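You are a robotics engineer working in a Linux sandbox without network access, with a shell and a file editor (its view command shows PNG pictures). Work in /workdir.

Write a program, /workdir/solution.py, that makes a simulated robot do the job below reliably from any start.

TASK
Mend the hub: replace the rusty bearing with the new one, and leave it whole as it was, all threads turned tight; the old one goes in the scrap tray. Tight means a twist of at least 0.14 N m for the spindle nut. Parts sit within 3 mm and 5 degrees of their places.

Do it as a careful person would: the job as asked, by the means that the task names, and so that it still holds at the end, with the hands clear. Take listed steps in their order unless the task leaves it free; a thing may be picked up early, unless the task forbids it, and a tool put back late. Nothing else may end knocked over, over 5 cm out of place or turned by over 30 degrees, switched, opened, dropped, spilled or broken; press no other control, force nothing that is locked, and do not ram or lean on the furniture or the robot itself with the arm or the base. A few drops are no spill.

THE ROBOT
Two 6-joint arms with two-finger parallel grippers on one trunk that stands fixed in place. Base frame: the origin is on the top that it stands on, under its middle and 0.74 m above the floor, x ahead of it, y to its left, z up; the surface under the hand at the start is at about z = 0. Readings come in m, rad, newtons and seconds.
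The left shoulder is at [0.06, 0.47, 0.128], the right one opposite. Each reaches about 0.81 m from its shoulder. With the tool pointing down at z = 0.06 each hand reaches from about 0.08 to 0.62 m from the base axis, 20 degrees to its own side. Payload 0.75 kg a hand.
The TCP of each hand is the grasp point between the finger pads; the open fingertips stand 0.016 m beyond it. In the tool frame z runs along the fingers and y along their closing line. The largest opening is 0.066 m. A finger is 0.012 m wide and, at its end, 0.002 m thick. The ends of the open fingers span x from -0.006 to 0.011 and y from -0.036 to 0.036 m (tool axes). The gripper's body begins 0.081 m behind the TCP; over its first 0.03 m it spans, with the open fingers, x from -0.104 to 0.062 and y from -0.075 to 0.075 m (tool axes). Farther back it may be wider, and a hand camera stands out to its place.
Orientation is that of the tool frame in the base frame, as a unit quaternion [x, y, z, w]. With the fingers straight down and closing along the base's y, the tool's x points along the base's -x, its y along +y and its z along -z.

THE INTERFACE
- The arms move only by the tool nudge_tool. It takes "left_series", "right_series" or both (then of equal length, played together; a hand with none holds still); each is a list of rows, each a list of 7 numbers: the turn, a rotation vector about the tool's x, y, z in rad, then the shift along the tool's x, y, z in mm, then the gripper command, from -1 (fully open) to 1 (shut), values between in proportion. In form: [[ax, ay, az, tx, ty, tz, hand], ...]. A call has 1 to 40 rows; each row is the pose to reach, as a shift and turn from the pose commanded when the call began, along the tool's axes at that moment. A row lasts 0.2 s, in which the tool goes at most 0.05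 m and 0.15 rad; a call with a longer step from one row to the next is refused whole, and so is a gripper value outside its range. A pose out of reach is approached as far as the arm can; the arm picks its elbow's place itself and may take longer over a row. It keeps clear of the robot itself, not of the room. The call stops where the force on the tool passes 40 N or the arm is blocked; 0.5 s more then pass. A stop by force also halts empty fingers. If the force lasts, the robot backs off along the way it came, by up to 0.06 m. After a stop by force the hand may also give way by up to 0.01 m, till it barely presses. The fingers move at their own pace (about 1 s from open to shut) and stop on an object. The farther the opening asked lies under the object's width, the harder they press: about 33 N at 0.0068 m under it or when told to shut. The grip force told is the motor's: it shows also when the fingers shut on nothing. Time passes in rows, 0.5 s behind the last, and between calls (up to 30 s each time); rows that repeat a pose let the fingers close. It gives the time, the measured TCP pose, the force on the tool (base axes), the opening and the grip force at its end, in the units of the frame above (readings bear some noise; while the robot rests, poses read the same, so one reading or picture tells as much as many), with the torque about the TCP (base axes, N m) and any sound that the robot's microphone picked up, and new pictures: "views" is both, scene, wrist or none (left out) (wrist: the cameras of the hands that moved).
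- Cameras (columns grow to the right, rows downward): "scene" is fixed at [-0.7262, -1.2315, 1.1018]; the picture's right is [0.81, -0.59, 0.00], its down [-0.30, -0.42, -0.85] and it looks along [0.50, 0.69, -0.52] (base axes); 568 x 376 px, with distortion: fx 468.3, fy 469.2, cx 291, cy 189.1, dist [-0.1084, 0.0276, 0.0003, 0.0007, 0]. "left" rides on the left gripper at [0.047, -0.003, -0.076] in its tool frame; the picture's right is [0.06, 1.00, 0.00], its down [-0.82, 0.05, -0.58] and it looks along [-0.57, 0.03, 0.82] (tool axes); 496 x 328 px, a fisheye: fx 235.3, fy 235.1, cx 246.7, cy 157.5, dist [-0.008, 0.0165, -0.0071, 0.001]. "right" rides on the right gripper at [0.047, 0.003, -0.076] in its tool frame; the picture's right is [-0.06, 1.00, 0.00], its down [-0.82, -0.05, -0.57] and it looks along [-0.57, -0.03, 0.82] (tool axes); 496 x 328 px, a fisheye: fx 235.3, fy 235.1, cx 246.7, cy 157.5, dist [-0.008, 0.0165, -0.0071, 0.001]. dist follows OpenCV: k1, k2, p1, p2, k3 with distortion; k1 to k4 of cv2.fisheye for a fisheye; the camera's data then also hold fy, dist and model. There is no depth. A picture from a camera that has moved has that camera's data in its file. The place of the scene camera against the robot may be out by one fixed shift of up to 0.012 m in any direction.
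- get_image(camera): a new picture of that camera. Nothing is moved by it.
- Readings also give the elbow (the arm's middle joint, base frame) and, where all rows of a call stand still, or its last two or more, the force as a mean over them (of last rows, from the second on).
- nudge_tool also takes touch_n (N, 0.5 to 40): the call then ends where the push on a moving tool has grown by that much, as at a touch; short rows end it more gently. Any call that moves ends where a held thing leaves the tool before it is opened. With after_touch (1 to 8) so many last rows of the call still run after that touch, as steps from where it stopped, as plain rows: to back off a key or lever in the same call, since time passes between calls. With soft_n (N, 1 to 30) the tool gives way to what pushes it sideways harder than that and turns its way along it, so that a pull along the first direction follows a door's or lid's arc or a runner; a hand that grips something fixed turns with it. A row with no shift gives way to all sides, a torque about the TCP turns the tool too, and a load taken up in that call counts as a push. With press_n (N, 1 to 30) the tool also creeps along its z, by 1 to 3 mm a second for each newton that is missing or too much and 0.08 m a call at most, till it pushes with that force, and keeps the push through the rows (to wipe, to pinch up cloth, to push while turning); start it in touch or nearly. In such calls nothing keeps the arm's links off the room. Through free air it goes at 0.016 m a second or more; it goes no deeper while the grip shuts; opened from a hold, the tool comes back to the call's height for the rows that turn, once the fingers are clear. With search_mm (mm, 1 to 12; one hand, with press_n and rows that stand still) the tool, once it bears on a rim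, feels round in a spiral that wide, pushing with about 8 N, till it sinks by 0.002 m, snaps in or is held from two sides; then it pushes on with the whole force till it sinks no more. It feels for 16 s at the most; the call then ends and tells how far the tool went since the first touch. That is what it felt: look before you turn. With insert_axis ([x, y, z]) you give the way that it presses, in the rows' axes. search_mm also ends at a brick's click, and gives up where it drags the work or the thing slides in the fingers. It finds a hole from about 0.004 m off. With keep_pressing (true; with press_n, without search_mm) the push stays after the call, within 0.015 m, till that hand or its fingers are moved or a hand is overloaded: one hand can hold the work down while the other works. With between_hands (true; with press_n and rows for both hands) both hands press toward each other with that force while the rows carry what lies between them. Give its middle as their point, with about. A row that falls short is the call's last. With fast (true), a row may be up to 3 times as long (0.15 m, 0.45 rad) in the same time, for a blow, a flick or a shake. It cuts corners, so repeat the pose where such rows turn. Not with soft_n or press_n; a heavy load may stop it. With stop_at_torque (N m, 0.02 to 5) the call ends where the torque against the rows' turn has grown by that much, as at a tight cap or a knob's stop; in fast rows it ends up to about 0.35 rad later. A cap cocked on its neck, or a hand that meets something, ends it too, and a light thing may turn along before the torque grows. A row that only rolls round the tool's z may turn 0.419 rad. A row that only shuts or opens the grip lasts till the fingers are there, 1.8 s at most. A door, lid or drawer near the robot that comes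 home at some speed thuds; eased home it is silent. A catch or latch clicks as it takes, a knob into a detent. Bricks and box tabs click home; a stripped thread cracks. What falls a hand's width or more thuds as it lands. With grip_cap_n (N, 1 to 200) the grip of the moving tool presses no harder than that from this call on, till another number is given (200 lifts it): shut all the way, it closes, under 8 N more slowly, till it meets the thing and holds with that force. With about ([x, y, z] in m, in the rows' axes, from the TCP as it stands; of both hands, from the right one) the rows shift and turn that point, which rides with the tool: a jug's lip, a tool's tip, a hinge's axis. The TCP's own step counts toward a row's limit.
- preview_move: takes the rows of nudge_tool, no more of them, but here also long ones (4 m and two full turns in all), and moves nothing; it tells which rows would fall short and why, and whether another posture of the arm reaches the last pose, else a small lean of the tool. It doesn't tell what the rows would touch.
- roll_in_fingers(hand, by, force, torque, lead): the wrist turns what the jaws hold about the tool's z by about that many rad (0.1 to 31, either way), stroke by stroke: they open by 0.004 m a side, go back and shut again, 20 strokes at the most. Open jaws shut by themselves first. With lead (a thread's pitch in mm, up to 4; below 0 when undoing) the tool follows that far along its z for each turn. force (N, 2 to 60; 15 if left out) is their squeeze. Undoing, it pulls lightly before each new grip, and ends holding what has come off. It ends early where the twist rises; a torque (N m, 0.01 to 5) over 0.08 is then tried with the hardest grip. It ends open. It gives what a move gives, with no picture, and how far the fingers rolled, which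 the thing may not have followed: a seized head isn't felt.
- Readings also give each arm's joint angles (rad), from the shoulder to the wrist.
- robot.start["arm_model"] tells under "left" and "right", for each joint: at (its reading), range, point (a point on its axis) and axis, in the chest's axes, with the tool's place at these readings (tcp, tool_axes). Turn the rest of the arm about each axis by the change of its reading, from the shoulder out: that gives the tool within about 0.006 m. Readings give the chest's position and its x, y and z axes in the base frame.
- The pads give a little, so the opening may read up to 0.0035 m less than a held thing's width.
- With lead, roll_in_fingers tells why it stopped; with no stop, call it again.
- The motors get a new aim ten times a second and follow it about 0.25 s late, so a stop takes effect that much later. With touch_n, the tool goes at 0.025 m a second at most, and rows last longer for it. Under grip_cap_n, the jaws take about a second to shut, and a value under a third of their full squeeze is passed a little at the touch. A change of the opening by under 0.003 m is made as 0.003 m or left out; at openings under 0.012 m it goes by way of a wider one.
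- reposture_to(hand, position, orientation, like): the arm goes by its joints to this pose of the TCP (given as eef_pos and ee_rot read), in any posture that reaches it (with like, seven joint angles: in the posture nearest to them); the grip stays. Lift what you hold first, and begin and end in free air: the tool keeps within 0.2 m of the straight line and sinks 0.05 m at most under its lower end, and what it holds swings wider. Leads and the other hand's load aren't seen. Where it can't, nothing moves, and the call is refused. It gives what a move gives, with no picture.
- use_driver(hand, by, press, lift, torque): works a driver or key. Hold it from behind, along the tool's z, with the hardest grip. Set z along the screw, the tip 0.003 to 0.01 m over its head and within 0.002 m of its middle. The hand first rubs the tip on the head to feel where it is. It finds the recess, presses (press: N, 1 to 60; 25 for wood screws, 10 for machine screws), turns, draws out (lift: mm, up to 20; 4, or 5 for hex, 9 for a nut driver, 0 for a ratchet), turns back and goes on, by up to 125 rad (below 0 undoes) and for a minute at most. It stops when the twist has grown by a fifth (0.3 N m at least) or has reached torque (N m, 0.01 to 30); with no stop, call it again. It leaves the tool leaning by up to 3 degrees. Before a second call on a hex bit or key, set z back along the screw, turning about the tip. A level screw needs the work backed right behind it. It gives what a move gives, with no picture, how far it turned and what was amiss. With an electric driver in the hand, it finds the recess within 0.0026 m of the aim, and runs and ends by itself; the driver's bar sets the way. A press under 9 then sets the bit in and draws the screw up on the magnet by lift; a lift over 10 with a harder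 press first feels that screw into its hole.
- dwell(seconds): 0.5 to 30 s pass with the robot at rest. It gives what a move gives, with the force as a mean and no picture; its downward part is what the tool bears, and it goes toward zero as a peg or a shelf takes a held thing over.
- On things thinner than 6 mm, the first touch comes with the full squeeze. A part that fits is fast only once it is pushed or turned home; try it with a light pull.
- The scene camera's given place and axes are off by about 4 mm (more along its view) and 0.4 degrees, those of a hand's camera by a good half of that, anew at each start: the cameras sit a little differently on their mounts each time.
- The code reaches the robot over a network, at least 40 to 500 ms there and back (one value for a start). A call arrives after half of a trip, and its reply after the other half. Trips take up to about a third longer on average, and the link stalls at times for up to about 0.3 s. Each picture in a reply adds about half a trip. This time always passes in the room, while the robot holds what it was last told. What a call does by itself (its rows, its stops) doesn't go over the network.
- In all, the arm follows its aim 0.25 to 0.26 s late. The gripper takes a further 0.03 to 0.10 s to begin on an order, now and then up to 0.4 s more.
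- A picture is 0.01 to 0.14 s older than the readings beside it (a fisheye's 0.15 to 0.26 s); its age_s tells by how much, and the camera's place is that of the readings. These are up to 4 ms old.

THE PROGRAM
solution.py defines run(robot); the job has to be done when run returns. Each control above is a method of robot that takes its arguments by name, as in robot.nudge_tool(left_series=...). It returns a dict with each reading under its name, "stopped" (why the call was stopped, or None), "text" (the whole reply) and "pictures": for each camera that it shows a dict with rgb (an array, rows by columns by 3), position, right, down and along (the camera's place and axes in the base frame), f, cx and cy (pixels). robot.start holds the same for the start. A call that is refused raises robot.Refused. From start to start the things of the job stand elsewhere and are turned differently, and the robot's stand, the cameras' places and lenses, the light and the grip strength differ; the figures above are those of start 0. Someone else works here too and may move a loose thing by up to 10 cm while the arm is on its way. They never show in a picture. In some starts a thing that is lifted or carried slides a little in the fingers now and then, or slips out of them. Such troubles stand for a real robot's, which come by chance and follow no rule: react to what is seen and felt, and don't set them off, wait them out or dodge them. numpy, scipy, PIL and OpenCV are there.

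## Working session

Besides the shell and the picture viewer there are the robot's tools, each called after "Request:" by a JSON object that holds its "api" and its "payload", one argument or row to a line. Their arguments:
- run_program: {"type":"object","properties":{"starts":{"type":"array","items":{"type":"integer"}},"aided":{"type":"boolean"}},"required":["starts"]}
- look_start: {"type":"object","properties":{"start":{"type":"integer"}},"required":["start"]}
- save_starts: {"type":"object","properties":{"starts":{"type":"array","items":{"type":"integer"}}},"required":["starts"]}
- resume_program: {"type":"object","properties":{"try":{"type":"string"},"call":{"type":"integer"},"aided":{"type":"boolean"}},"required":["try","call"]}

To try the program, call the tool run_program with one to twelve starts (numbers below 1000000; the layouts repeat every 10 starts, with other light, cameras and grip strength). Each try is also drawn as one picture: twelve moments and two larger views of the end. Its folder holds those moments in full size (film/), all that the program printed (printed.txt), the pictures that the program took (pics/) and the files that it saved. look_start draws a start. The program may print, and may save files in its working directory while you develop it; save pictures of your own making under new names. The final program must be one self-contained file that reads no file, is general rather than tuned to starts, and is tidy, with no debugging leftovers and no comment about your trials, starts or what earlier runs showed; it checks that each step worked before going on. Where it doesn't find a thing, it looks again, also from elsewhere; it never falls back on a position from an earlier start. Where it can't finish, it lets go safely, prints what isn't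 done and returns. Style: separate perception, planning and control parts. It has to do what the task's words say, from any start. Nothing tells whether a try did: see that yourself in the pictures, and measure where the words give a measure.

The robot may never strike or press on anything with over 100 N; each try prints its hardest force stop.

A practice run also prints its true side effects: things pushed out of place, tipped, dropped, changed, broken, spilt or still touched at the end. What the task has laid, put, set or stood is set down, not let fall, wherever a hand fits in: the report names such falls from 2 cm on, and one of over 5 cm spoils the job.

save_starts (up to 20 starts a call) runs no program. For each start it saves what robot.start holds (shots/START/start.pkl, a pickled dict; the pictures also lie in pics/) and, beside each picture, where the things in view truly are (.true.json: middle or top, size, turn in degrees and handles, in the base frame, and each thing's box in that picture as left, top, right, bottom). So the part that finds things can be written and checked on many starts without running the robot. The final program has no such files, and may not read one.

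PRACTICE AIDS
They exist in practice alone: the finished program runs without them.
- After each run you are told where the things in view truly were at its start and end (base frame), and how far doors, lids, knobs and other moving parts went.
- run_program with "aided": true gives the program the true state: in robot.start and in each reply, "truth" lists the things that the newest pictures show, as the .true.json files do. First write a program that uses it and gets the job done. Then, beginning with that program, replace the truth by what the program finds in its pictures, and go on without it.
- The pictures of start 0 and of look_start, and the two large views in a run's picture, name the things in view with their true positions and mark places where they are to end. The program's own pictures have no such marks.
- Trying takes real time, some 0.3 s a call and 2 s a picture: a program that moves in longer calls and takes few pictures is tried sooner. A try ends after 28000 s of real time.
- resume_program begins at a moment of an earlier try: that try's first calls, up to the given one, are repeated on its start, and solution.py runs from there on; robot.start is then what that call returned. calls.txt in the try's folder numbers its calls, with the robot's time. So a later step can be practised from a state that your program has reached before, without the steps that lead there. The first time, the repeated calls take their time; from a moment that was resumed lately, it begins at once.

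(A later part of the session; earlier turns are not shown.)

Request:
{"api": "run_program", "payload": {
  "starts": [0,1,2,3,4,5,6,7,8,9],
  "aided": true
}}

```text
start 0: the program ran to its end; ended at 1296 s after 659 calls; force stops 0; side effects: none; picture: runs/038_start0/film.png
truly, at the start (base frame, m): new bearing middle [0.151, -0.19, 0.008], turned 143.0 degrees; four-stud hub middle [0.14, 0.05, 0.076], turned -90.0 degrees; red grease cap middle [0.14, 0.05, 0.125], turned -90.0 degrees; scrap tray top [0.054, 0.26, 0.004], turned -103.0 degrees; hub leaflet middle [0.447, 0.123, 0.133], turned -99.0 degrees; scrap tray middle [0.054, 0.26, 0.014], turned -103.0 degrees
truly, at the end (base frame, m): four-stud hub middle [0.14, 0.05, 0.076], turned -87.0 degrees; red grease cap middle [0.14, 0.05, 0.125], turned -94.0 degrees; rusty bearing middle [0.053, 0.255, 0.012], turned -120.0 degrees; scrap tray top [0.054, 0.26, 0.004], turned -103.0 degrees; scrap tray middle [0.054, 0.26, 0.014], turned -103.0 degrees; hub leaflet middle [0.447, 0.123, 0.133], turned -99.0 degrees
 130.9] off[-0.3  0.2  0. ] F[-1.  2. -2.] Tz0.06 w0.0436
 624    < let_go P([140.4  51.8 109.9] tilt 0.4 yaw 100 s0.00)
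=== step 12 after call 624 time 1231.9
 624  > fit_cap
 624   > pick_up left cap
 628    . settle n1  l [223.8 163.8  97.7] off[ 1.4 -0.4  0.6] F[-0. -1.  6.] Tz-0.01 w0.0656
 629    ~ fit pic 629 P([221.4 166.7   1.2] tilt 0.5 yaw 0 s0.74) d grease cap d[0.4 0.7 0.7] t0 y-105.0
 631    . settle n2  l [220.9 164.9  62.9] off[-0.8  0.1  0.5] F[-0. -2.  5.] Tz-0.02 w0.0656
 632    ~ fit pic 632 P([221.9 167.4   1.1] tilt 0.4 yaw 0 s0.75) d grease cap d[0.9 1.4 0.6] t0 y-105.0
 633    . settle n1  l [221.6 164.5  29. ] off[-0.2 -0.3  0.9] F[ 2. -1.  6.] Tz0.02 w0.0656
 634    . jaws n1  l [221.4 164.7  28.7] off[-0.4 -0.1  0.6] F[-0. -1.  7.] Tz0.01 w0.0428
 635   > bring_over left 0.13
 639    . settle n1  l [140.8  49.1 157.1] off[ 0.1 -0.2 -0.5] F[ 1. -4.  5.] Tz-0.04 w0.0422
 639    > gauge left
 640     ~ fit pic 640 P([140.3  52.9 128.9] tilt 0.3 yaw 13 s0.65) d grease cap d[0.3 2.9 1.4] t0 y-94.0
 643    . settle n3  l [140.7  48.2 157. ] off[ 0.1  0.  -1.7] F[-0.  5.  1.] Tz0.00 w0.0422
 644     .. l [140.7  48.1 155. ] off[ 0.1 -0.1 -0.7] F[ 1. -1.  4.] Tz-0.03 w0.0422
 645     .. l [140.7  48.9 150.5] off[ 0.1  0.7 -2.2] F[ 2. -4.  5.] Tz-0.02 w0.0422
 646     .. l [140.9  48.4 149. ] off[ 0.3  0.2 -0.7] F[ 1. -2.  5.] Tz-0.02 w0.0422
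 647     .. l [140.9  48.  146.2] off[ 0.3 -0.2 -0.5] F[-0. -1.  5.] Tz0.02 w0.0422
 648     .. l [140.9  48.3 144.2] off[0.3 0.1 0.5] F[ 0. -3.  5.] Tz0.02 w0.0422
 649     .. l [141.1  48.1 140.9] off[ 0.5 -0.1  0.2] F[ 0. -4.  6.] Tz-0.04 w0.0422
 650     .. l [141.   48.  139.9] off[ 0.4 -0.2  2.2] F[ 1. -0. 11.] Tz0.01 w0.0422
 651     .. l [140.5  48.7 137.1] off[-0.1  0.5  2.4] F[ 0. -3. 16.] Tz-0.01 w0.0422
 651   . lower n8 True l [140.5  48.7 137.1] off[-0.1  0.5  2.4] F[ 0. -3. 16.] Tz-0.01 w0.0422
 651   > press_home left
 652      .. l [140.5  48.7 137. ] off[-0.1  0.5  4.3] F[ 2. -2. 19.] Tz-0.04 w0.0422
 653      .. l [140.5  48.7 137. ] off[-0.1  0.5  6.3] F[ 0. -2. 21.] Tz-0.03 w0.0422
 654    !! None heard: snap
 654      .. l [140.7  49.  136.2] off[0.1 0.8 7.5] F[-0. -0. 21.] Tz-0.06 w0.0422
 654   > let_go left
 655    . ease n1  l [140.7  49.  136.3] off[0.  0.  0.1] F[ 0. -0. -3.] Tz0.03 w0.0422
 656    . jaws n1  l [140.7  49.  136.4] off[0.  0.  0.2] F[ 0.  0. -2.] Tz0.01 w0.0582
 657   < let_go P([140.2  52.6 108.1] tilt 0.2 yaw 13 s0.65)
 657   > stand_by left
=== finished

start 1: the program ran to its end; ended at 1223 s after 660 calls; force stops 0; side effects: none; picture: runs/038_start1/film.png
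truly, at the start (base frame, m): new bearing middle [0.027, -0.176, 0.008], turned -72.0 degrees; four-stud hub middle [0.14, -0.05, 0.076], turned -90.0 degrees; red grease cap middle [0.14, -0.05, 0.125], turned -90.0 degrees; scrap tray top [0.164, 0.168, 0.004], turned -91.0 degrees; hub leaflet middle [0.416, 0.058, 0.133], turned -98.0 degrees; scrap tray middle [0.164, 0.168, 0.014], turned -91.0 degrees
truly, at the end (base frame, m): new bearing middle [0.14, -0.05, 0.053], turned -126.0 degrees; bearing spacer middle [0.14, -0.05, 0.075], turned -91.0 degrees; four-stud hub middle [0.14, -0.05, 0.076], turned -67.0 degrees; small outer bearing middle [0.14, -0.05, 0.098], turned -69.0 degrees; spindle washer middle [0.14, -0.05, 0.108], turned -92.0 degrees; spindle nut middle [0.14, -0.05, 0.118], turned -102.0 degrees; red grease cap middle [0.14, -0.05, 0.125], turned -89.0 degrees; rusty bearing middle [0.168, 0.164, 0.012], turned -96.0 degrees; scrap tray top [0.164, 0.168, 0.004], turned -91.0 degrees; scrap tray middle [0.164, 0.168, 0.014], turned -91.0 degrees; hub leaflet middle [0.416, 0.058, 0.133], turned -98.0 degrees
0.10 w0.0437
 624    < let_go P([136.1 -53.5 109.9] tilt 0.2 yaw -101 s0.00)
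=== step 12 after call 624 time None
 624  > fit_cap
 624   > pick_up right cap
 628    . settle n1  r [  21.8 -267.7   95.1] off[-0.7 -0.5 -0.5] F[1. 0. 6.] Tz-0.01 w0.0659
 629    ~ fit pic 629 P([  23.3 -269.8    0.2] tilt 0.6 yaw -0 s0.66) d grease cap d[-3.7 -1.8 -0.3] t0 y-84.0
 630    . settle n1  r [  24.2 -268.2   62.6] off[ 0.7 -0.9  1.4] F[-0.  0.  6.] Tz-0.04 w0.0659
 631    ~ fit pic 631 P([  23.  -270.4    1.1] tilt 0.5 yaw 0 s0.71) d grease cap d[-4.  -2.4  0.6] t0 y-84.0
 634    . settle n3  r [  23.7 -267.8   27.7] off[ 0.8 -0.2 -0.1] F[1. 1. 6.] Tz-0.02 w0.0659
 635    . jaws n1  r [  23.7 -268.1   27.2] off[ 0.8 -0.5 -0.6] F[-0. -0.  6.] Tz0.03 w0.0422
 636   > bring_over right 0.13
 640    . settle n1  r [136.8 -49.5 156.5] off[0.4 1.1 0.4] F[-0.  4.  5.] Tz0.02 w0.0422
 640    > gauge right
 641     ~ fit pic 641 P([136.3 -52.  130.2] tilt 0.7 yaw -6 s0.66) spindle nut d[-3.7 -2.  20.2] t0 y-102.0 | d grease cap d[-3.7 -4.   1.7] t1 y-89.0
 644    . settle n3  r [136.8 -50.  156.4] off[ 0.2  0.2 -0.5] F[1. 3. 6.] Tz0.01 w0.0422
 645     .. r [137.1 -49.8 154.2] off[0.5 0.4 0.3] F[1. 2. 5.] Tz0.00 w0.0422
 646     .. r [136.9 -50.  149.9] off[ 0.3  0.2 -1. ] F[-0.  0.  3.] Tz0.00 w0.0422
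 647     .. r [137.  -49.5 147.7] off[ 0.4  0.7 -0.2] F[0. 2. 5.] Tz0.00 w0.0422
 648     .. r [136.8 -49.1 144. ] off[ 0.2  1.1 -0.9] F[0. 1. 6.] Tz0.02 w0.0422
 649     .. r [136.9 -50.1 141.4] off[ 0.3  0.1 -0.5] F[1. 2. 3.] Tz0.01 w0.0422
 650     .. r [136.9 -49.8 138.7] off[ 0.3  0.4 -0.2] F[-1.  2.  9.] Tz0.01 w0.0422
 651     .. r [136.3 -50.8 136.1] off[-0.3 -0.6  0.2] F[0. 1. 8.] Tz0.01 w0.0422
 652     .. r [136.3 -50.6 135.8] off[-0.3 -0.4  2.9] F[-2.  3. 17.] Tz-0.02 w0.0422
 652   . lower n8 True r [136.3 -50.6 135.8] off[-0.3 -0.4  2.9] F[-2.  3. 17.] Tz-0.02 w0.0422
 652   > press_home right
 653      .. r [136.3 -50.4 135.8] off[-0.3 -0.2  4.9] F[-1. -1. 18.] Tz-0.01 w0.0422
 654      .. r [136.2 -50.5 135.8] off[-0.4 -0.3  6.9] F[-2.  3. 19.] Tz0.00 w0.0422
 655    !! None heard: snap
 655      .. r [136.3 -50.7 135. ] off[-0.3 -0.5  8.1] F[-1.  1. 21.] Tz-0.03 w0.0422
 655   > let_go right
 656    . ease n1  r [136.4 -50.9 134.9] off[ 0.1 -0.2 -0.1] F[1. 6. 0.] Tz0.01 w0.0422
 657    . jaws n1  r [136.7 -51.1 134.9] off[ 0.4 -0.4 -0.1] F[1. 6. 1.] Tz0.03 w0.0585
 658   < let_go P([136.  -53.3 108.6] tilt 0.8 yaw -6 s0.66)
 658   > stand_by right
=== finished

start 2: the program ran to its end; ended at 1268 s after 649 calls; force stops 0; side effects: none; picture: runs/038_start2/film.png
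truly, at the start (base frame, m): new bearing middle [0.181, 0.196, 0.008], turned 2.0 degrees; four-stud hub middle [0.16, 0.05, 0.076], turned 90.0 degrees; red grease cap middle [0.16, 0.05, 0.125], turned 90.0 degrees; scrap tray top [0.132, -0.114, 0.004], turned 97.0 degrees
truly, at the end (base frame, m): four-stud hub middle [0.161, 0.049, 0.076], turned 93.0 degrees; red grease cap middle [0.161, 0.049, 0.125], turned -88.0 degrees; rusty bearing middle [0.126, -0.122, 0.012], turned 129.0 degrees; scrap tray top [0.132, -0.114, 0.004], turned 97.0 degrees; scrap tray middle [0.132, -0.114, 0.014], turned 97.0 degrees
.2 110. ] tilt 0.2 yaw 102 s0.00)
=== step 12 after call 613 time 1197.0
 613  > fit_cap
 613   > pick_up left cap
 617    . settle n1  l [ 61.1 161.8  96.2] off[-0.1  0.2 -0.3] F[ 0. -1.  5.] Tz0.03 w0.0656
 618    ~ fit pic 618 P([ 64.2 159.5  -0.3] tilt 0.4 yaw 0 s0.68) d grease cap d[-5.8 -4.5 -0.8] t0 y153.0
 619    . settle n1  l [ 61.8 161.2  60.2] off[ 0.   1.1 -0.5] F[-0. -2.  5.] Tz0.02 w0.0656
 620    ~ fit pic 620 P([ 64.  160.2  -0.2] tilt 0.4 yaw 0 s0.68) d grease cap d[-6.  -3.8 -0.7] t0 y153.0
 624    . settle n4  l [ 61.5 160.5  27.1] off[-0.2 -0.1  0.4] F[ 0. -2.  6.] Tz0.02 w0.0656
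 625    . jaws n1  l [ 61.7 161.   26. ] off[ 0.   0.4 -0.7] F[ 0. -2.  7.] Tz0.00 w0.0424
 626   > bring_over left 0.13
 630    . settle n1  l [155.6  43.5 158.4] off[-0.2 -0.3  2.2] F[  4. -14.   3.] Tz0.00 w0.0421
 630    > gauge left
 631     ~ fit pic 631 P([155.1  46.1 130.4] tilt 0.3 yaw 117 s0.61) d grease cap d[-4.9 -2.9 -0.1] t4 y-88.0
 632    . settle n1  l [155.8  43.7 157.1] off[-0.1  0.2 -0.9] F[-2. 11. -4.] Tz0.01 w0.0421
 633     .. l [155.8  43.6 153. ] off[-0.1  0.1 -2. ] F[ 2. -3.  5.] Tz0.00 w0.0421
 634     .. l [155.8  43.3 151.3] off[-0.1 -0.2 -0.7] F[ 0. -2.  4.] Tz0.03 w0.0421
 635     .. l [155.3  44.  148.2] off[-0.6  0.5 -0.8] F[ 1. -3.  4.] Tz0.03 w0.0421
 636     .. l [155.   44.1 144.7] off[-0.9  0.6 -1.3] F[ 1. -2.  5.] Tz0.01 w0.0421
 637     .. l [155.1  43.3 142.3] off[-0.8 -0.2 -0.7] F[ 0. -1.  5.] Tz0.06 w0.0421
 638     .. l [155.4  42.9 138.9] off[-0.5 -0.6 -1.1] F[ 0. -2.  5.] Tz0.02 w0.0421
 639     .. l [155.8  42.9 136.9] off[-0.1 -0.6 -0.1] F[ 2. -5.  8.] Tz-0.02 w0.0421
 640     .. l [155.9  42.5 136.2] off[ 0.  -1.   2.2] F[ 0. -2. 12.] Tz0.01 w0.0421
 640   . lower n8 True l [155.9  42.5 136.2] off[ 0.  -1.   2.2] F[ 0. -2. 12.] Tz0.01 w0.0421
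 640   > press_home left
 641      .. l [155.9  42.5 135.8] off[ 0.  -1.   3.8] F[ 1. -8. 17.] Tz0.00 w0.0421
 642      .. l [156.   42.4 135.7] off[ 0.1 -1.1  5.7] F[ 1. -6. 17.] Tz0.00 w0.0421
 643      .. l [155.8  42.4 135.4] off[-0.1 -1.1  7.4] F[ 1. -4. 18.] Tz0.01 w0.0421
 644    !! None heard: snap
 644      .. l [155.9  43.1 134.6] off[ 0.  -0.4  8.6] F[-0. -2. 20.] Tz-0.02 w0.0421
 644   > let_go left
 645    . ease n1  l [155.9  43.1 134.6] off[0. 0. 0.] F[ 1. -5.  4.] Tz0.02 w0.0421
 646    . jaws n1  l [155.9  43.1 134.6] off[0. 0. 0.] F[-1. -3.  1.] Tz0.01 w0.0581
 647   < let_go P([155.5  45.4 106.6] tilt 1.0 yaw 117 s0.61)
 647   > stand_by left
=== finished

start 3: the program ran to its end; ended at 1373 s after 643 calls; force stops 0; side effects: none; picture: runs/038_start3/film.png
truly, at the start (base frame, m): new bearing middle [0.212, 0.185, 0.008], turned 31.0 degrees; four-stud hub middle [0.16, 0.05, 0.076], turned 90.0 degrees; red grease cap middle [0.16, 0.05, 0.125], turned 90.0 degrees; scrap tray top [0.024, -0.187, 0.004], turned 101.0 degrees; scrap tray middle [0.024, -0.187, 0.014], turned 101.0 degrees
truly, at the end (base frame, m): four-stud hub middle [0.16, 0.05, 0.076], turned 86.0 degrees; small outer bearing middle [0.16, 0.05, 0.098], turned 86.0 degrees; red grease cap middle [0.16, 0.05, 0.125], turned 47.0 degrees; rusty bearing middle [0.03, -0.194, 0.012], turned 114.0 degrees; scrap tray top [0.028, -0.187, 0.004], turned 102.0 degrees; scrap tray middle [0.028, -0.187, 0.014], turned 102.0 degrees
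7
 610    ~ fit pic 610 P([ 89.1 182.    1.6] tilt 0.3 yaw -0 s0.61) d grease cap d[1.1 2.  1.1] t0 y-36.0
 611    . settle n1  l [ 86.2 179.3  63.4] off[-0.6 -1.8  0.9] F[-1. -2.  6.] Tz0.01 w0.0657
 612    ~ fit pic 612 P([ 88.7 181.9   1.2] tilt 0.3 yaw -0 s0.65) d grease cap d[0.7 1.9 0.7] t0 y-36.0
 615    . settle n3  l [ 86.  181.1  28.9] off[-0.6 -0.1  1. ] F[ 1. -1.  6.] Tz0.03 w0.0657
 616    . jaws n1  l [ 86.  181.9  28.1] off[-0.6  0.7  0.2] F[ 1. -5. 14.] Tz0.04 w0.0437
 617   > bring_over left 0.13
 621    . settle n1  l [161.   50.3 157.9] off[ 0.3 -0.3  1. ] F[ 1. -3.  4.] Tz0.01 w0.0437
 621    > gauge left
 622     ~ fit pic 622 P([160.6  52.4 130.4] tilt 1.1 yaw 83 s0.68) spindle nut d[ 0.6  2.4 20.4] t0 y107.0 | d grease cap d[-0.4  3.4  0.9] t1 y47.0
 624    . settle n2  l [160.8  50.7 157. ] off[ 0.4 -0.  -0.3] F[ 0. -3.  4.] Tz0.02 w0.0437
 625     .. l [160.7  50.2 155.8] off[ 0.3 -0.5  1.5] F[ 1. -2.  6.] Tz0.01 w0.0437
 626     .. l [160.5  51.  151.9] off[0.1 0.3 0.6] F[-1.  1.  2.] Tz0.03 w0.0437
 627     .. l [160.6  50.2 149.5] off[ 0.2 -0.5  1.2] F[-0. -2.  6.] Tz0.01 w0.0437
 628     .. l [160.9  50.1 146.8] off[ 0.5 -0.6  1.5] F[ 1. -2.  5.] Tz0.01 w0.0437
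 629     .. l [161.   50.3 143.3] off[ 0.6 -0.4  1. ] F[ 1. -2.  5.] Tz-0.03 w0.0437
 630     .. l [160.8  49.6 141.2] off[ 0.4 -1.1  1.9] F[ 0. -2.  5.] Tz-0.01 w0.0437
 631     .. l [160.9  50.5 139.1] off[ 0.5 -0.2  2.8] F[ 1. -2. 11.] Tz-0.01 w0.0437
 632     .. l [160.6  51.  136.5] off[0.2 0.3 3.2] F[ 1. -4. 14.] Tz-0.01 w0.0437
 632   . lower n8 True l [160.6  51.  136.5] off[0.2 0.3 3.2] F[ 1. -4. 14.] Tz-0.01 w0.0437
 632   > press_home left
 633      .. l [160.6  51.  136.4] off[0.2 0.3 5.1] F[ 0. -5. 19.] Tz-0.01 w0.0437
 634      .. l [160.7  50.7 136.4] off[ 0.3 -0.   7.1] F[-1. -1. 19.] Tz0.01 w0.0437
 635      .. l [160.7  50.8 136.3] off[0.3 0.1 9. ] F[-0. -2. 22.] Tz-0.02 w0.0437
 636      .. l [160.7  50.6 136.3] off[ 0.3 -0.1 11. ] F[-1. -2. 22.] Tz0.02 w0.0437
 637      .. l [160.7  50.6 136.1] off[ 0.3 -0.1 12.8] F[-1.  1. 25.] Tz-0.02 w0.0437
 638    !! None heard: snap
 638      .. l [160.7  50.9 134.6] off[ 0.3  0.2 13.3] F[-2.  1. 22.] Tz0.02 w0.0437
 638   > let_go left
 639    . ease n1  l [160.8  51.1 134.5] off[ 0.1  0.2 -0.1] F[ 0. -6.  0.] Tz-0.01 w0.0437
 640    . jaws n1  l [160.5  51.1 134.5] off[-0.2  0.2 -0.1] F[ 1. -3. -1.] Tz0.02 w0.0597
 641   < let_go P([160.4  52.8 107. ] tilt 1.8 yaw 83 s0.68)
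 641   > stand_by left
=== finished

start 4: the program ran to its end; ended at 1188 s after 638 calls; force stops 0; side effects: none; picture: runs/038_start4/film.png
truly, at the start (base frame, m): new bearing middle [0.132, -0.12, 0.008], turned 32.0 degrees; four-stud hub middle [0.14, 0.05, 0.076], turned -90.0 degrees; red grease cap middle [0.14, 0.05, 0.125], turned -90.0 degrees; scrap tray top [0.085, 0.246, 0.004], turned -79.0 degrees; hub leaflet middle [0.388, 0.146, 0.133], turned -81.0 degrees; scrap tray middle [0.085, 0.246, 0.014], turned -79.0 degrees
truly, at the end (base frame, m): four-stud hub middle [0.14, 0.051, 0.076], turned -86.0 degrees; red grease cap middle [0.14, 0.051, 0.125], turned -91.0 degrees; rusty bearing middle [0.085, 0.25, 0.012], turned -96.0 degrees; scrap tray top [0.085, 0.246, 0.004], turned -79.0 degrees; scrap tray middle [0.085, 0.246, 0.014], turned -79.0 degrees; hub leaflet middle [0.388, 0.146, 0.133], turned -81.0 degrees
5] off[-0.1  0.   0. ] F[ 0. -3. -4.] Tz0.51 w0.0276
 601     . jaws n1  l [140.3  52.8 129.6] off[-0.3  0.   0.1] F[ 1. -2. -2.] Tz0.01 w0.0438
 602    < let_go P([139.8  52.7 109.9] tilt 0.2 yaw 100 s0.00)
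=== step 12 after call 602 time 1126.6
 602  > fit_cap
 602   > pick_up left cap
 606    . settle n1  l [-27.5 157.2  97.6] off[-0.9 -1.1  1.3] F[-0. -3.  6.] Tz-0.04 w0.0657
 607    ~ fit pic 607 P([-29.3 157.9  -0.2] tilt 0.7 yaw -0 s0.69) d grease cap d[ 1.7  2.9 -0.7] t0 y-13.0
 608    . settle n1  l [-26.5 158.4  61. ] off[0.3 0.5 0.2] F[-1. -3.  5.] Tz0.03 w0.0657
 609    ~ fit pic 609 P([-28.8 158.3  -0.3] tilt 0.7 yaw -0 s0.70) d grease cap d[ 2.2  3.3 -0.8] t0 y-13.0
 614    . settle n5  l [-25.7 157.4  26.6] off[ 0.3 -0.9 -0.3] F[-1. -2.  6.] Tz-0.04 w0.0657
 615    . jaws n1  l [-26.2 157.3  26.1] off[-0.2 -1.  -0.8] F[-1. -2.  8.] Tz-0.04 w0.0423
 616   > bring_over left 0.13
 621    . settle n2  l [140.3  50.2 158.1] off[ 0.1 -0.3  1.7] F[-0. -4.  6.] Tz-0.03 w0.0423
 621    > gauge left
 622     ~ fit pic 622 P([139.9  53.  131.8] tilt 0.4 yaw -79 s0.63) d grease cap d[-0.1  3.   0.3] t1 y-92.0
 623    . settle n1  l [140.2  50.2 155.7] off[-0.   0.1 -0.6] F[ 1. -4.  6.] Tz-0.02 w0.0423
 624     .. l [140.3  50.5 152.5] off[ 0.1  0.4 -0.8] F[ 1. -3.  6.] Tz0.01 w0.0423
 625     .. l [140.1  51.  148.4] off[-0.1  0.9 -1.9] F[ 1. -4.  5.] Tz0.01 w0.0423
 626     .. l [140.2  50.4 144.2] off[-0.   0.3 -3.1] F[-1.  4.  0.] Tz-0.05 w0.0423
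 627     .. l [140.5  50.9 143. ] off[ 0.3  0.8 -1.3] F[ 1. -4.  5.] Tz-0.02 w0.0423
 628     .. l [140.2  51.  139.9] off[-0.   0.9 -1.4] F[ 1. -4.  6.] Tz-0.06 w0.0423
 629     .. l [140.9  51.1 135.9] off[ 0.7  1.  -2.4] F[ 2. -4.  5.] Tz0.01 w0.0423
 630     .. l [140.9  51.  134.7] off[ 0.7  0.9 -0.6] F[ 1. -3. 10.] Tz-0.01 w0.0423
 631     .. l [141.   50.9 134.6] off[0.8 0.8 2.3] F[ 2. -7. 16.] Tz0.02 w0.0423
 631   . lower n8 True l [141.   50.9 134.6] off[0.8 0.8 2.3] F[ 2. -7. 16.] Tz0.02 w0.0423
 631   > press_home left
 632      .. l [141.1  50.9 134.4] off[0.9 0.8 4.1] F[ 2. -6. 17.] Tz-0.02 w0.0423
 633    !! None heard: snap
 633      .. l [140.9  51.5 133.6] off[0.7 1.4 5.3] F[ 3. -3. 20.] Tz-0.04 w0.0423
 633   > let_go left
 634    . ease n1  l [140.9  51.5 133.6] off[0. 0. 0.] F[ 1. -8.  3.] Tz0.00 w0.0423
 635    . jaws n1  l [141.2  51.8 133.7] off[0.3 0.3 0.1] F[-2.  6. -2.] Tz0.00 w0.0582
 636   < let_go P([140.4  54.2 107.3] tilt 0.5 yaw -78 s0.63)
 636   > stand_by left
=== finished

start 5: the program ran to its end; ended at 1384 s after 672 calls; force stops 0; side effects: none; picture: runs/038_start5/film.png
truly, at the start (base frame, m): new bearing middle [0.183, -0.159, 0.008], turned 12.0 degrees; four-stud hub middle [0.14, 0.05, 0.076], turned -90.0 degrees; red grease cap middle [0.14, 0.05, 0.125], turned -90.0 degrees; scrap tray top [0.086, 0.222, 0.004], turned -100.0 degrees; hub leaflet middle [0.417, 0.171, 0.133], turned -105.0 degrees; scrap tray middle [0.086, 0.222, 0.014], turned -100.0 degrees
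truly, at the end (base frame, m): four-stud hub middle [0.14, 0.05, 0.076], turned -94.0 degrees; small outer bearing middle [0.14, 0.05, 0.098], turned -94.0 degrees; red grease cap middle [0.14, 0.05, 0.125], turned -154.0 degrees; rusty bearing middle [0.079, 0.227, 0.012], turned -98.0 degrees; scrap tray top [0.08, 0.222, 0.004], turned -100.0 degrees; scrap tray middle [0.08, 0.222, 0.014], turned -100.0 degrees; hub leaflet middle [0.417, 0.171, 0.133], turned -105.0 degrees
   > pick_up left cap
 635    . settle n1  l [211.5 179.3  96.4] off[0.1 1.4 0.2] F[-0.  0.  3.] Tz0.01 w0.0657
 636    ~ fit pic 636 P([211.8 181.7   1.1] tilt 0.4 yaw 0 s0.73) d grease cap d[ 1.8 -0.3  0.6] t0 y-164.0
 637    . settle n1  l [211.5 178.7  63.3] off[-0.2 -0.5  1.2] F[ 0. -2.  5.] Tz0.03 w0.0657
 638    ~ fit pic 638 P([211.4 181.2   1.1] tilt 0.5 yaw 0 s0.74) d grease cap d[ 1.4 -0.8  0.6] t0 y-164.0
 642    . settle n4  l [211.2 178.5  28.4] off[-0.4 -0.1  0.5] F[ 0. -2.  5.] Tz-0.01 w0.0657
 643    . jaws n1  l [211.4 178.5  27.6] off[-0.2 -0.1 -0.3] F[-0.  2.  5.] Tz0.04 w0.0429
 644   > bring_over left 0.13
 648    . settle n1  l [143.6  46.2 157.6] off[ 0.8 -0.7  1.1] F[-0.  1.  3.] Tz-0.01 w0.0429
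 648    > gauge left
 649     ~ fit pic 649 P([143.3  48.6 129.9] tilt 0.2 yaw 13 s0.67) d grease cap d[ 2.3 -0.4  0.4] t1 y-152.0
 654    . settle n5  l [142.2  46.5 159.1] off[-0.1 -0.7  1.5] F[ 1. -2.  4.] Tz0.03 w0.0428
 655     .. l [142.   46.5 155. ] off[-0.3 -0.7  0.4] F[ 1. -2.  4.] Tz0.01 w0.0428
 656     .. l [141.9  46.3 151.8] off[-0.4 -0.9  0.2] F[ 1. -2.  5.] Tz0.00 w0.0428
 657     .. l [141.6  46.8 148.2] off[-0.7 -0.4 -0.4] F[ 1. -3.  5.] Tz0.02 w0.0428
 658     .. l [141.5  46.7 145.6] off[-0.8 -0.5  0. ] F[ 1. -2.  4.] Tz-0.02 w0.0428
 659     .. l [141.5  47.  143.3] off[-0.8 -0.2  0.7] F[ 1. -2.  5.] Tz0.03 w0.0428
 660     .. l [141.8  46.4 139.9] off[-0.5 -0.8  0.3] F[ 1. -2.  5.] Tz0.03 w0.0428
 661     .. l [142.2  47.2 137.2] off[-0.1 -0.   0.6] F[-0. -1.  6.] Tz-0.01 w0.0424
 662     .. l [142.5  46.9 136.4] off[ 0.2 -0.3  2.8] F[ 0. -4. 14.] Tz-0.01 w0.0424
 662   . lower n8 True l [142.5  46.9 136.4] off[ 0.2 -0.3  2.8] F[ 0. -4. 14.] Tz-0.01 w0.0424
 662   > press_home left
 663      .. l [142.5  46.8 136.4] off[ 0.2 -0.4  4.8] F[ 1. -4. 18.] Tz0.02 w0.0424
 664      .. l [142.5  46.7 136.4] off[ 0.2 -0.5  6.8] F[ 0. -4. 20.] Tz0.04 w0.0424
 665      .. l [142.4  46.7 136.4] off[ 0.1 -0.5  8.8] F[ 1. -1. 21.] Tz0.04 w0.0424
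 666      .. l [142.4  46.7 136.3] off[ 0.1 -0.5 10.7] F[ 1. -3. 22.] Tz0.03 w0.0424
 667    !! None heard: snap
 667      .. l [142.3  47.5 135.3] off[-0.   0.3 11.7] F[-1.  1. 24.] Tz0.04 w0.0424
 667   > let_go left
 668    . ease n1  l [142.4  47.6 135.3] off[0.1 0.1 0. ] F[ 1. -1. -2.] Tz0.03 w0.0424
 669    . jaws n1  l [142.9  47.3 135.5] off[ 0.6 -0.2  0.2] F[ 1. -1. -2.] Tz0.01 w0.0583
 670   < let_go P([142.2  49.6 107.6] tilt 1.1 yaw 13 s0.67)
 670   > stand_by left
=== finished

start 6: the program ran to its end; ended at 1249 s after 639 calls; force stops 0; side effects: none; picture: runs/038_start6/film.png
truly, at the start (base frame, m): new bearing middle [0.143, -0.106, 0.008], turned 159.0 degrees; four-stud hub middle [0.14, 0.05, 0.076], turned -90.0 degrees; red grease cap middle [0.14, 0.05, 0.125], turned -90.0 degrees; scrap tray top [0.069, 0.278, 0.004], turned -91.0 degrees; scrap tray middle [0.069, 0.278, 0.014], turned -91.0 degrees; hub leaflet middle [0.432, 0.073, 0.133], turned -101.0 degrees
truly, at the end (base frame, m): four-stud hub middle [0.14, 0.05, 0.076], turned -86.0 degrees; red grease cap middle [0.14, 0.05, 0.125], turned -97.0 degrees; rusty bearing middle [0.068, 0.279, 0.012], turned -104.0 degrees; scrap tray top [0.069, 0.278, 0.004], turned -91.0 degrees; scrap tray middle [0.069, 0.278, 0.014], turned -91.0 degrees; hub leaflet middle [0.432, 0.073, 0.133], turned -101.0 degrees
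602     . ease n1  l [138.5  48.  131.3] off[ 0.  -0.1  0. ] F[-1. -0.  1.] Tz0.38 w0.0277
 603     . jaws n1  l [138.5  48.3 131.3] off[0.  0.2 0. ] F[-1.  1. -3.] Tz0.06 w0.0436
 604    < let_go P([138.8  48.  110. ] tilt 0.3 yaw 100 s0.00)
=== step 12 after call 604 time 1177.4
 604  > fit_cap
 604   > pick_up left cap
 609    . settle n2  l [  8.5 141.2  96. ] off[-0.1 -0.2 -0. ] F[-1. -2.  6.] Tz0.05 w0.0657
 610    ~ fit pic 610 P([  9.3 139.9   0.9] tilt 0.0 yaw -0 s0.68) d grease cap d[-2.7 -3.1  0.4] t0 y115.0
 611    . settle n1  l [  7.8 141.9  59.2] off[ 0.  -0.  -2.8] F[ 0. -0.  4.] Tz0.00 w0.0657
 612    ~ fit pic 612 P([  9.6 140.    1.1] tilt 0.2 yaw -0 s0.70) d grease cap d[-2.4 -3.   0.6] t0 y115.0
 614    . settle n2  l [  8.3 142.1  28.3] off[ 0.1  0.2 -0.5] F[-0. -3.  6.] Tz0.03 w0.0657
 615    . jaws n1  l [  8.5 142.5  27.3] off[ 0.3  0.6 -1.5] F[-1.  2.  6.] Tz-0.04 w0.0432
 616   > bring_over left 0.13
 621    . settle n2  l [138.5  46.4 156.8] off[-0.6  0.4  0.6] F[ 0. -3.  5.] Tz0.01 w0.0429
 621    > gauge left
 622     ~ fit pic 622 P([137.9  49.6 130.4] tilt 0.6 yaw 154 s0.69) spindle nut d[-2.1 -0.4 20.4] t0 y-81.0 | d grease cap d[-1.1 -1.4  1.9] t1 y-90.0
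 625    . settle n3  l [139.4  45.4 155.9] off[ 0.1  0.2 -0.3] F[ 1. -5.  4.] Tz0.04 w0.0422
 626     .. l [139.4  45.9 153.2] off[0.1 0.7 0. ] F[ 1. -4.  6.] Tz0.01 w0.0422
 627     .. l [139.3  45.1 152.3] off[-0.  -0.1  2.1] F[ 1. -4.  6.] Tz0.02 w0.0422
 628     .. l [139.3  45.6 148.6] off[-0.   0.4  1.4] F[ 1. -2.  6.] Tz0.01 w0.0422
 629     .. l [139.1  46.  146. ] off[-0.2  0.8  1.8] F[ 0. -2.  5.] Tz0.00 w0.0422
 630     .. l [139.3  45.8 143.4] off[-0.   0.6  2.2] F[ 1. -2.  5.] Tz0.02 w0.0422
 631     .. l [139.6  45.8 140.5] off[0.3 0.6 2.3] F[ 0. -2.  5.] Tz0.05 w0.0422
 632     .. l [139.3  45.5 138.5] off[-0.   0.3  3.3] F[ 1. -3.  8.] Tz0.00 w0.0422
 633     .. l [139.5  44.8 137.9] off[ 0.2 -0.4  5.7] F[ 0. -3. 13.] Tz0.01 w0.0422
 633   . lower n8 True l [139.5  44.8 137.9] off[ 0.2 -0.4  5.7] F[ 0. -3. 13.] Tz0.01 w0.0422
 633   > press_home left
 634    !! None heard: snap
 634      .. l [139.1  44.7 136.9] off[-0.2 -0.5  6.7] F[ 1. -3. 17.] Tz0.00 w0.0422
 634   > let_go left
 635    . ease n1  l [138.9  45.1 136.9] off[-0.2  0.4  0. ] F[ 0.  0. -3.] Tz0.00 w0.0422
 636    . jaws n1  l [138.9  45.1 137. ] off[-0.2  0.4  0.1] F[-1. -1. -0.] Tz0.00 w0.0581
 637   < let_go P([138.6  48.1 110.5] tilt 0.2 yaw 154 s0.69)
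 637   > stand_by left
=== finished

start 7: the program ran to its end; ended at 1383 s after 684 calls; force stops 0; side effects: none; picture: runs/038_start7/film.png
truly, at the start (base frame, m): new bearing middle [0.247, -0.062, 0.008], turned 151.0 degrees; four-stud hub middle [0.14, 0.05, 0.076], turned -90.0 degrees; red grease cap middle [0.14, 0.05, 0.125], turned -90.0 degrees; scrap tray top [0.178, 0.32, 0.004], turned -70.0 degrees; scrap tray middle [0.178, 0.32, 0.014], turned -70.0 degrees; hub leaflet middle [0.427, 0.148, 0.133], turned -85.0 degrees
truly, at the end (base frame, m): four-stud hub middle [0.141, 0.05, 0.076], turned -93.0 degrees; red grease cap middle [0.141, 0.05, 0.125], turned -16.0 degrees; rusty bearing middle [0.178, 0.329, 0.012], turned -94.0 degrees; scrap tray top [0.178, 0.32, 0.004], turned -70.0 degrees; scrap tray middle [0.178, 0.32, 0.014], turned -70.0 degrees; hub leaflet middle [0.427, 0.148, 0.133], turned -85.0 degrees
([ 72.  179.3   0.6] tilt 0.3 yaw -0 s0.65) d grease cap d[-0.   0.3  0.1] t0 y-40.0
 650    . settle n1  l [ 71.4 177.2  27.1] off[-0.1  0.3 -0.5] F[-1. -2.  6.] Tz-0.03 w0.0660
 651    . jaws n1  l [ 71.  177.4  26. ] off[-0.5  0.5 -1.6] F[1. 0. 7.] Tz-0.01 w0.0437
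 652   > bring_over left 0.13
 656    . settle n1  l [139.5  48.5 156.5] off[-0.5  0.1  1.1] F[ 1. -2.  5.] Tz-0.07 w0.0437
 656    > gauge left
 657     ~ fit pic 657 P([139.1  50.6 130.9] tilt 0.1 yaw 23 s0.64) d grease cap d[0.1 0.6 0.4] t0 y-17.0
 662    . settle n5  l [139.4  48.1 156.2] off[-0.5 -0.5  1. ] F[ 0. -1.  4.] Tz-0.03 w0.0437
 663     .. l [140.   48.  152.9] off[ 0.1 -0.6  0.7] F[-0. -3.  6.] Tz-0.02 w0.0437
 664     .. l [140.2  47.9 150.7] off[ 0.3 -0.7  1.5] F[ 0. -2.  6.] Tz-0.05 w0.0437
 665     .. l [140.7  48.2 146.9] off[ 0.8 -0.4  0.7] F[-1. -2.  6.] Tz0.02 w0.0437
 666     .. l [141.1  48.1 144.3] off[ 1.2 -0.5  1.1] F[ 1. -1.  5.] Tz0.01 w0.0437
 667     .. l [141.1  48.3 141.5] off[ 1.2 -0.3  1.3] F[ 0. -2.  6.] Tz0.02 w0.0437
 668     .. l [141.5  47.6 139. ] off[ 1.6 -1.   1.8] F[ 0. -3.  6.] Tz0.00 w0.0437
 669     .. l [141.   48.  134.5] off[ 1.1 -0.6  0.3] F[-1.  0.  5.] Tz0.04 w0.0437
 670     .. l [141.   47.9 134.2] off[ 1.1 -0.7  3. ] F[-2.  1. 11.] Tz0.03 w0.0437
 671   !! None heard: snap
 671     .. l [140.9  48.1 133.3] off[ 1.  -0.5  5.1] F[-0. -3. 18.] Tz0.05 w0.0435
 671   . lower n9 True l [140.9  48.1 133.3] off[ 1.  -0.5  5.1] F[-0. -3. 18.] Tz0.05 w0.0435
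 671   > press_home left
 672      .. l [140.8  48.1 133.2] off[ 0.9 -0.5  7. ] F[-0. -3. 22.] Tz0.00 w0.0437
 673      .. l [140.9  47.9 133.2] off[ 1.  -0.7  9. ] F[ 0. -2. 21.] Tz-0.01 w0.0437
 674      .. l [140.8  47.9 133.1] off[ 0.9 -0.7 10.9] F[ 0. -1. 24.] Tz0.03 w0.0437
 675      .. l [140.8  47.9 133.1] off[ 0.9 -0.7 12.9] F[-1. -2. 24.] Tz0.01 w0.0437
 676      .. l [140.7  47.7 132.4] off[ 0.8 -0.9 14.2] F[-0. -1. 26.] Tz-0.01 w0.0437
 677      .. l [140.7  47.7 132.3] off[ 0.8 -0.9 16.1] F[-0.  1. 30.] Tz-0.02 w0.0437
 678      .. l [140.7  47.7 132.3] off[ 0.8 -0.9 18.1] F[ 0. -1. 32.] Tz0.01 w0.0437
 679      .. l [140.7  47.7 132.3] off[ 0.8 -0.9 20.1] F[-1.  2. 34.] Tz0.03 w0.0437
 679   > let_go left
 680    . ease n1  l [140.8  47.8 132.3] off[0.1 0.1 0. ] F[-1.  1. -5.] Tz-0.03 w0.0437
 681    . jaws n1  l [139.7  47.3 132.3] off[-1.  -0.4  0. ] F[ 0. -6.  3.] Tz-0.02 w0.0596
 682   < let_go P([140.5  49.3 106.6] tilt 1.2 yaw 24 s0.64)
 682   > stand_by left
=== finished

start 8: the program ran to its end; ended at 1381 s after 671 calls; force stops 0; side effects: none; picture: runs/038_start8/film.png
truly, at the start (base frame, m): new bearing middle [0.133, -0.157, 0.008], turned -139.0 degrees; four-stud hub middle [0.14, 0.05, 0.076], turned -90.0 degrees; red grease cap middle [0.14, 0.05, 0.125], turned -90.0 degrees; scrap tray top [0.139, 0.296, 0.004], turned -63.0 degrees; scrap tray middle [0.139, 0.296, 0.014], turned -63.0 degrees; hub leaflet middle [0.398, 0.047, 0.133], turned -101.0 degrees
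truly, at the end (base frame, m): four-stud hub middle [0.14, 0.051, 0.076], turned -94.0 degrees; red grease cap middle [0.14, 0.051, 0.125], turned -91.0 degrees; rusty bearing middle [0.147, 0.303, 0.012], turned -76.0 degrees; scrap tray top [0.139, 0.296, 0.004], turned -63.0 degrees; scrap tray middle [0.139, 0.296, 0.014], turned -63.0 degrees; hub leaflet middle [0.398, 0.047, 0.133], turned -101.0 degrees
2  43.6 129.2] off[1.2 0.  0.8] F[ 1. -4.  1.] Tz0.00 w0.0438
 638    < let_go P([133.   43.8 109.9] tilt 0.3 yaw 98 s0.00)
=== step 12 after call 638 time 1320.9
 638  > fit_cap
 638   > pick_up left cap
 642    . settle n1  l [ 44.2 157.8  96.2] off[-0.6 -0.1 -0.1] F[ 0. -1.  6.] Tz0.03 w0.0658
 643    ~ fit pic 643 P([ 43.  158.4   0.4] tilt 0.1 yaw 0 s0.63) d grease cap d[-9.  -7.6 -0.1] t0 y-28.0
 644    . settle n1  l [ 45.6 158.6  63.1] off[0.2 1.  1.7] F[ 0. -2.  6.] Tz0.06 w0.0658
 645    ~ fit pic 645 P([ 42.7 158.6   0.5] tilt 0.2 yaw -0 s0.69) d grease cap d[-9.3 -7.4 -0. ] t0 y-28.0
 647    . settle n2  l [ 45.2 158.1  27. ] off[ 0.   0.7 -0.3] F[ 0. -1.  6.] Tz0.03 w0.0658
 648    . jaws n1  l [ 45.  158.9  26. ] off[-0.2  1.5 -1.3] F[1. 2. 6.] Tz0.00 w0.0423
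 649   > bring_over left 0.13
 653    . settle n1  l [133.1  41.4 156.1] off[-0.1 -0.6  0.6] F[ 1. -4.  6.] Tz0.01 w0.0423
 653    > gauge left
 654     ~ fit pic 654 P([133.   44.  130.2] tilt 0.3 yaw -62 s0.64) d grease cap d[-7.  -5.   0.7] t1 y-91.0
 655    . settle n1  l [133.   41.9 155.3] off[-0.   0.5 -0.6] F[-3. 13. -4.] Tz0.00 w0.0423
 656     .. l [133.8  41.1 153.3] off[ 0.8 -0.3  0.4] F[ 1. -2.  6.] Tz-0.01 w0.0423
 657     .. l [133.6  41.3 149.8] off[ 0.6 -0.1 -0.1] F[ 0. -3.  6.] Tz0.01 w0.0423
 658     .. l [133.5  41.7 146.5] off[ 0.5  0.3 -0.4] F[ 1. -3.  6.] Tz0.01 w0.0423
 659     .. l [133.3  41.5 144.2] off[0.3 0.1 0.3] F[ 1. -2.  5.] Tz-0.04 w0.0423
 660     .. l [133.3  41.5 142.2] off[0.3 0.1 1.3] F[ 0. -2.  5.] Tz-0.01 w0.0423
 661     .. l [133.5  41.8 138.6] off[0.5 0.4 0.7] F[ 1. -1.  4.] Tz0.02 w0.0423
 662     .. l [133.6  41.2 137.2] off[ 0.6 -0.2  2.3] F[-1. -2.  9.] Tz-0.03 w0.0423
 663     .. l [133.   41.5 134.2] off[-0.   0.1  2.3] F[-0. -5. 14.] Tz0.00 w0.0423
 663   . lower n8 True l [133.   41.5 134.2] off[-0.   0.1  2.3] F[-0. -5. 14.] Tz0.00 w0.0423
 663   > press_home left
 664      .. l [132.9  41.4 134.2] off[-0.1 -0.   4.3] F[-1. -1. 15.] Tz0.00 w0.0423
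 665      .. l [132.9  41.4 134.1] off[-0.1 -0.   6.2] F[ 0. -5. 19.] Tz0.00 w0.0423
 666    !! None heard: snap
 666      .. l [132.7  41.7 133.3] off[-0.3  0.3  7.4] F[-2. -5. 21.] Tz0.05 w0.0423
 666   > let_go left
 667    . ease n1  l [132.7  42.1 133.4] off[0.  0.4 0.1] F[ 1. -2. -2.] Tz0.01 w0.0423
 668    . jaws n1  l [132.5  42.  133.5] off[-0.2  0.3  0.2] F[-0. -1. -1.] Tz-0.04 w0.0583
 669   < let_go P([132.6  44.7 107.5] tilt 0.3 yaw -62 s0.64)
 669   > stand_by left
=== finished

start 9: the program ran to its end; ended at 1349 s after 672 calls; force stops 0; side effects: none; picture: runs/038_start9/film.png
truly, at the start (base frame, m): new bearing middle [0.158, -0.238, 0.008], turned -88.0 degrees; four-stud hub middle [0.14, 0.05, 0.076], turned -90.0 degrees; red grease cap middle [0.14, 0.05, 0.125], turned -90.0 degrees; scrap tray top [0.193, 0.287, 0.004], turned -74.0 degrees; hub leaflet middle [0.393, 0.109, 0.133], turned -90.0 degrees; scrap tray middle [0.193, 0.287, 0.014], turned -74.0 degrees
truly, at the end (base frame, m): four-stud hub middle [0.14, 0.051, 0.076], turned -98.0 degrees; red grease cap middle [0.14, 0.051, 0.125], turned -93.0 degrees; rusty bearing middle [0.191, 0.294, 0.012], turned -84.0 degrees; scrap tray top [0.193, 0.287, 0.004], turned -74.0 degrees; scrap tray middle [0.193, 0.287, 0.014], turned -74.0 degrees; hub leaflet middle [0.393, 0.109, 0.133], turned -90.0 degrees

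 636   > pick_up left cap
 640    . settle n1  l [ 46.1 159.9  95. ] off[-0.3 -0.3 -1.1] F[-2. -2.  6.] Tz0.03 w0.0656
 641    ~ fit pic 641 P([ 44.8 162.9   0.5] tilt 0.1 yaw -0 s0.61) d grease cap d[-5.2 -5.1 -0. ] t0 y-30.0
 643    . settle n2  l [ 48.1 161.4  62.7] off[ 0.3 -0.6  1.3] F[ 0. -1.  6.] Tz-0.04 w0.0656
 644    ~ fit pic 644 P([ 44.7 162.8   0.3] tilt 0.2 yaw -0 s0.67) d grease cap d[-5.3 -5.2 -0.2] t0 y-30.0
 645    . settle n1  l [ 47.5 161.9  28.1] off[ 0.4 -0.1  0.9] F[-1. -3.  4.] Tz-0.02 w0.0656
 646    . jaws n1  l [ 47.5 162.1  27.9] off[0.4 0.1 0.7] F[-0.  1.  7.] Tz-0.04 w0.0429
 647   > bring_over left 0.13
 652    . settle n2  l [137.4  43.7 155.4] off[-0.3  1.  -2.7] F[0. 1. 4.] Tz-0.01 w0.0429
 652    > gauge left
 653     ~ fit pic 653 P([137.1  46.9 127.7] tilt 0.1 yaw -62 s0.59) d grease cap d[-2.9 -4.1  0.2] t0 y-92.0
 654    . settle n1  l [137.4  43.1 157.3] off[ 0.2  0.2 -0.4] F[-3. 13. -5.] Tz0.00 w0.0429
 655     .. l [137.6  43.  154.7] off[ 0.4  0.1 -0. ] F[ 1. -4.  4.] Tz0.01 w0.0429
 656     .. l [137.7  43.  153.1] off[0.5 0.1 1.4] F[ 0. -3.  5.] Tz-0.01 w0.0429
 657     .. l [137.6  42.8 151.9] off[ 0.4 -0.1  3.2] F[ 0. -3.  5.] Tz0.02 w0.0429
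 658     .. l [137.5  42.7 149.1] off[ 0.3 -0.2  3.4] F[ 1. -2.  4.] Tz0.00 w0.0429
 659     .. l [137.5  43.4 145.8] off[0.3 0.5 3.1] F[ 0. -2.  5.] Tz-0.01 w0.0429
 660     .. l [137.6  42.6 143.3] off[ 0.4 -0.3  3.6] F[ 1. -2.  5.] Tz0.01 w0.0429
 661     .. l [137.7  42.6 140.1] off[ 0.5 -0.3  3.4] F[ 0. -3.  6.] Tz0.02 w0.0429
 662     .. l [137.2  42.8 136.8] off[ 0.  -0.1  3.1] F[-0. -1.  5.] Tz0.04 w0.0429
 663     .. l [137.1  42.5 136. ] off[-0.1 -0.4  5.3] F[ 0. -3. 15.] Tz-0.03 w0.0429
 663   . lower n9 True l [137.1  42.5 136. ] off[-0.1 -0.4  5.3] F[ 0. -3. 15.] Tz-0.03 w0.0429
 663   > press_home left
 664      .. l [137.1  42.3 136. ] off[-0.1 -0.6  7.3] F[-1. -6. 18.] Tz-0.02 w0.0429
 665      .. l [137.   42.3 135.9] off[-0.2 -0.6  9.2] F[ 1. -6. 19.] Tz-0.01 w0.0426
 666      .. l [137.   42.2 135.8] off[-0.2 -0.7 11.1] F[-1.  0. 20.] Tz0.00 w0.0426
 667    !! None heard: snap
 667      .. l [137.   42.8 135. ] off[-0.2 -0.1 12.3] F[-0. -2. 22.] Tz0.01 w0.0426
 667   > let_go left
 668    . ease n1  l [137.2  43.2 135.1] off[0.2 0.4 0.1] F[ -2.   8. -10.] Tz0.03 w0.0426
 669    . jaws n1  l [137.8  43.4 135.4] off[0.8 0.6 0.4] F[-1.  2. -5.] Tz0.03 w0.0586
 670   < let_go P([137.   46.  107.3] tilt 0.9 yaw -62 s0.59)
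 670   > stand_by left
=== finished
```

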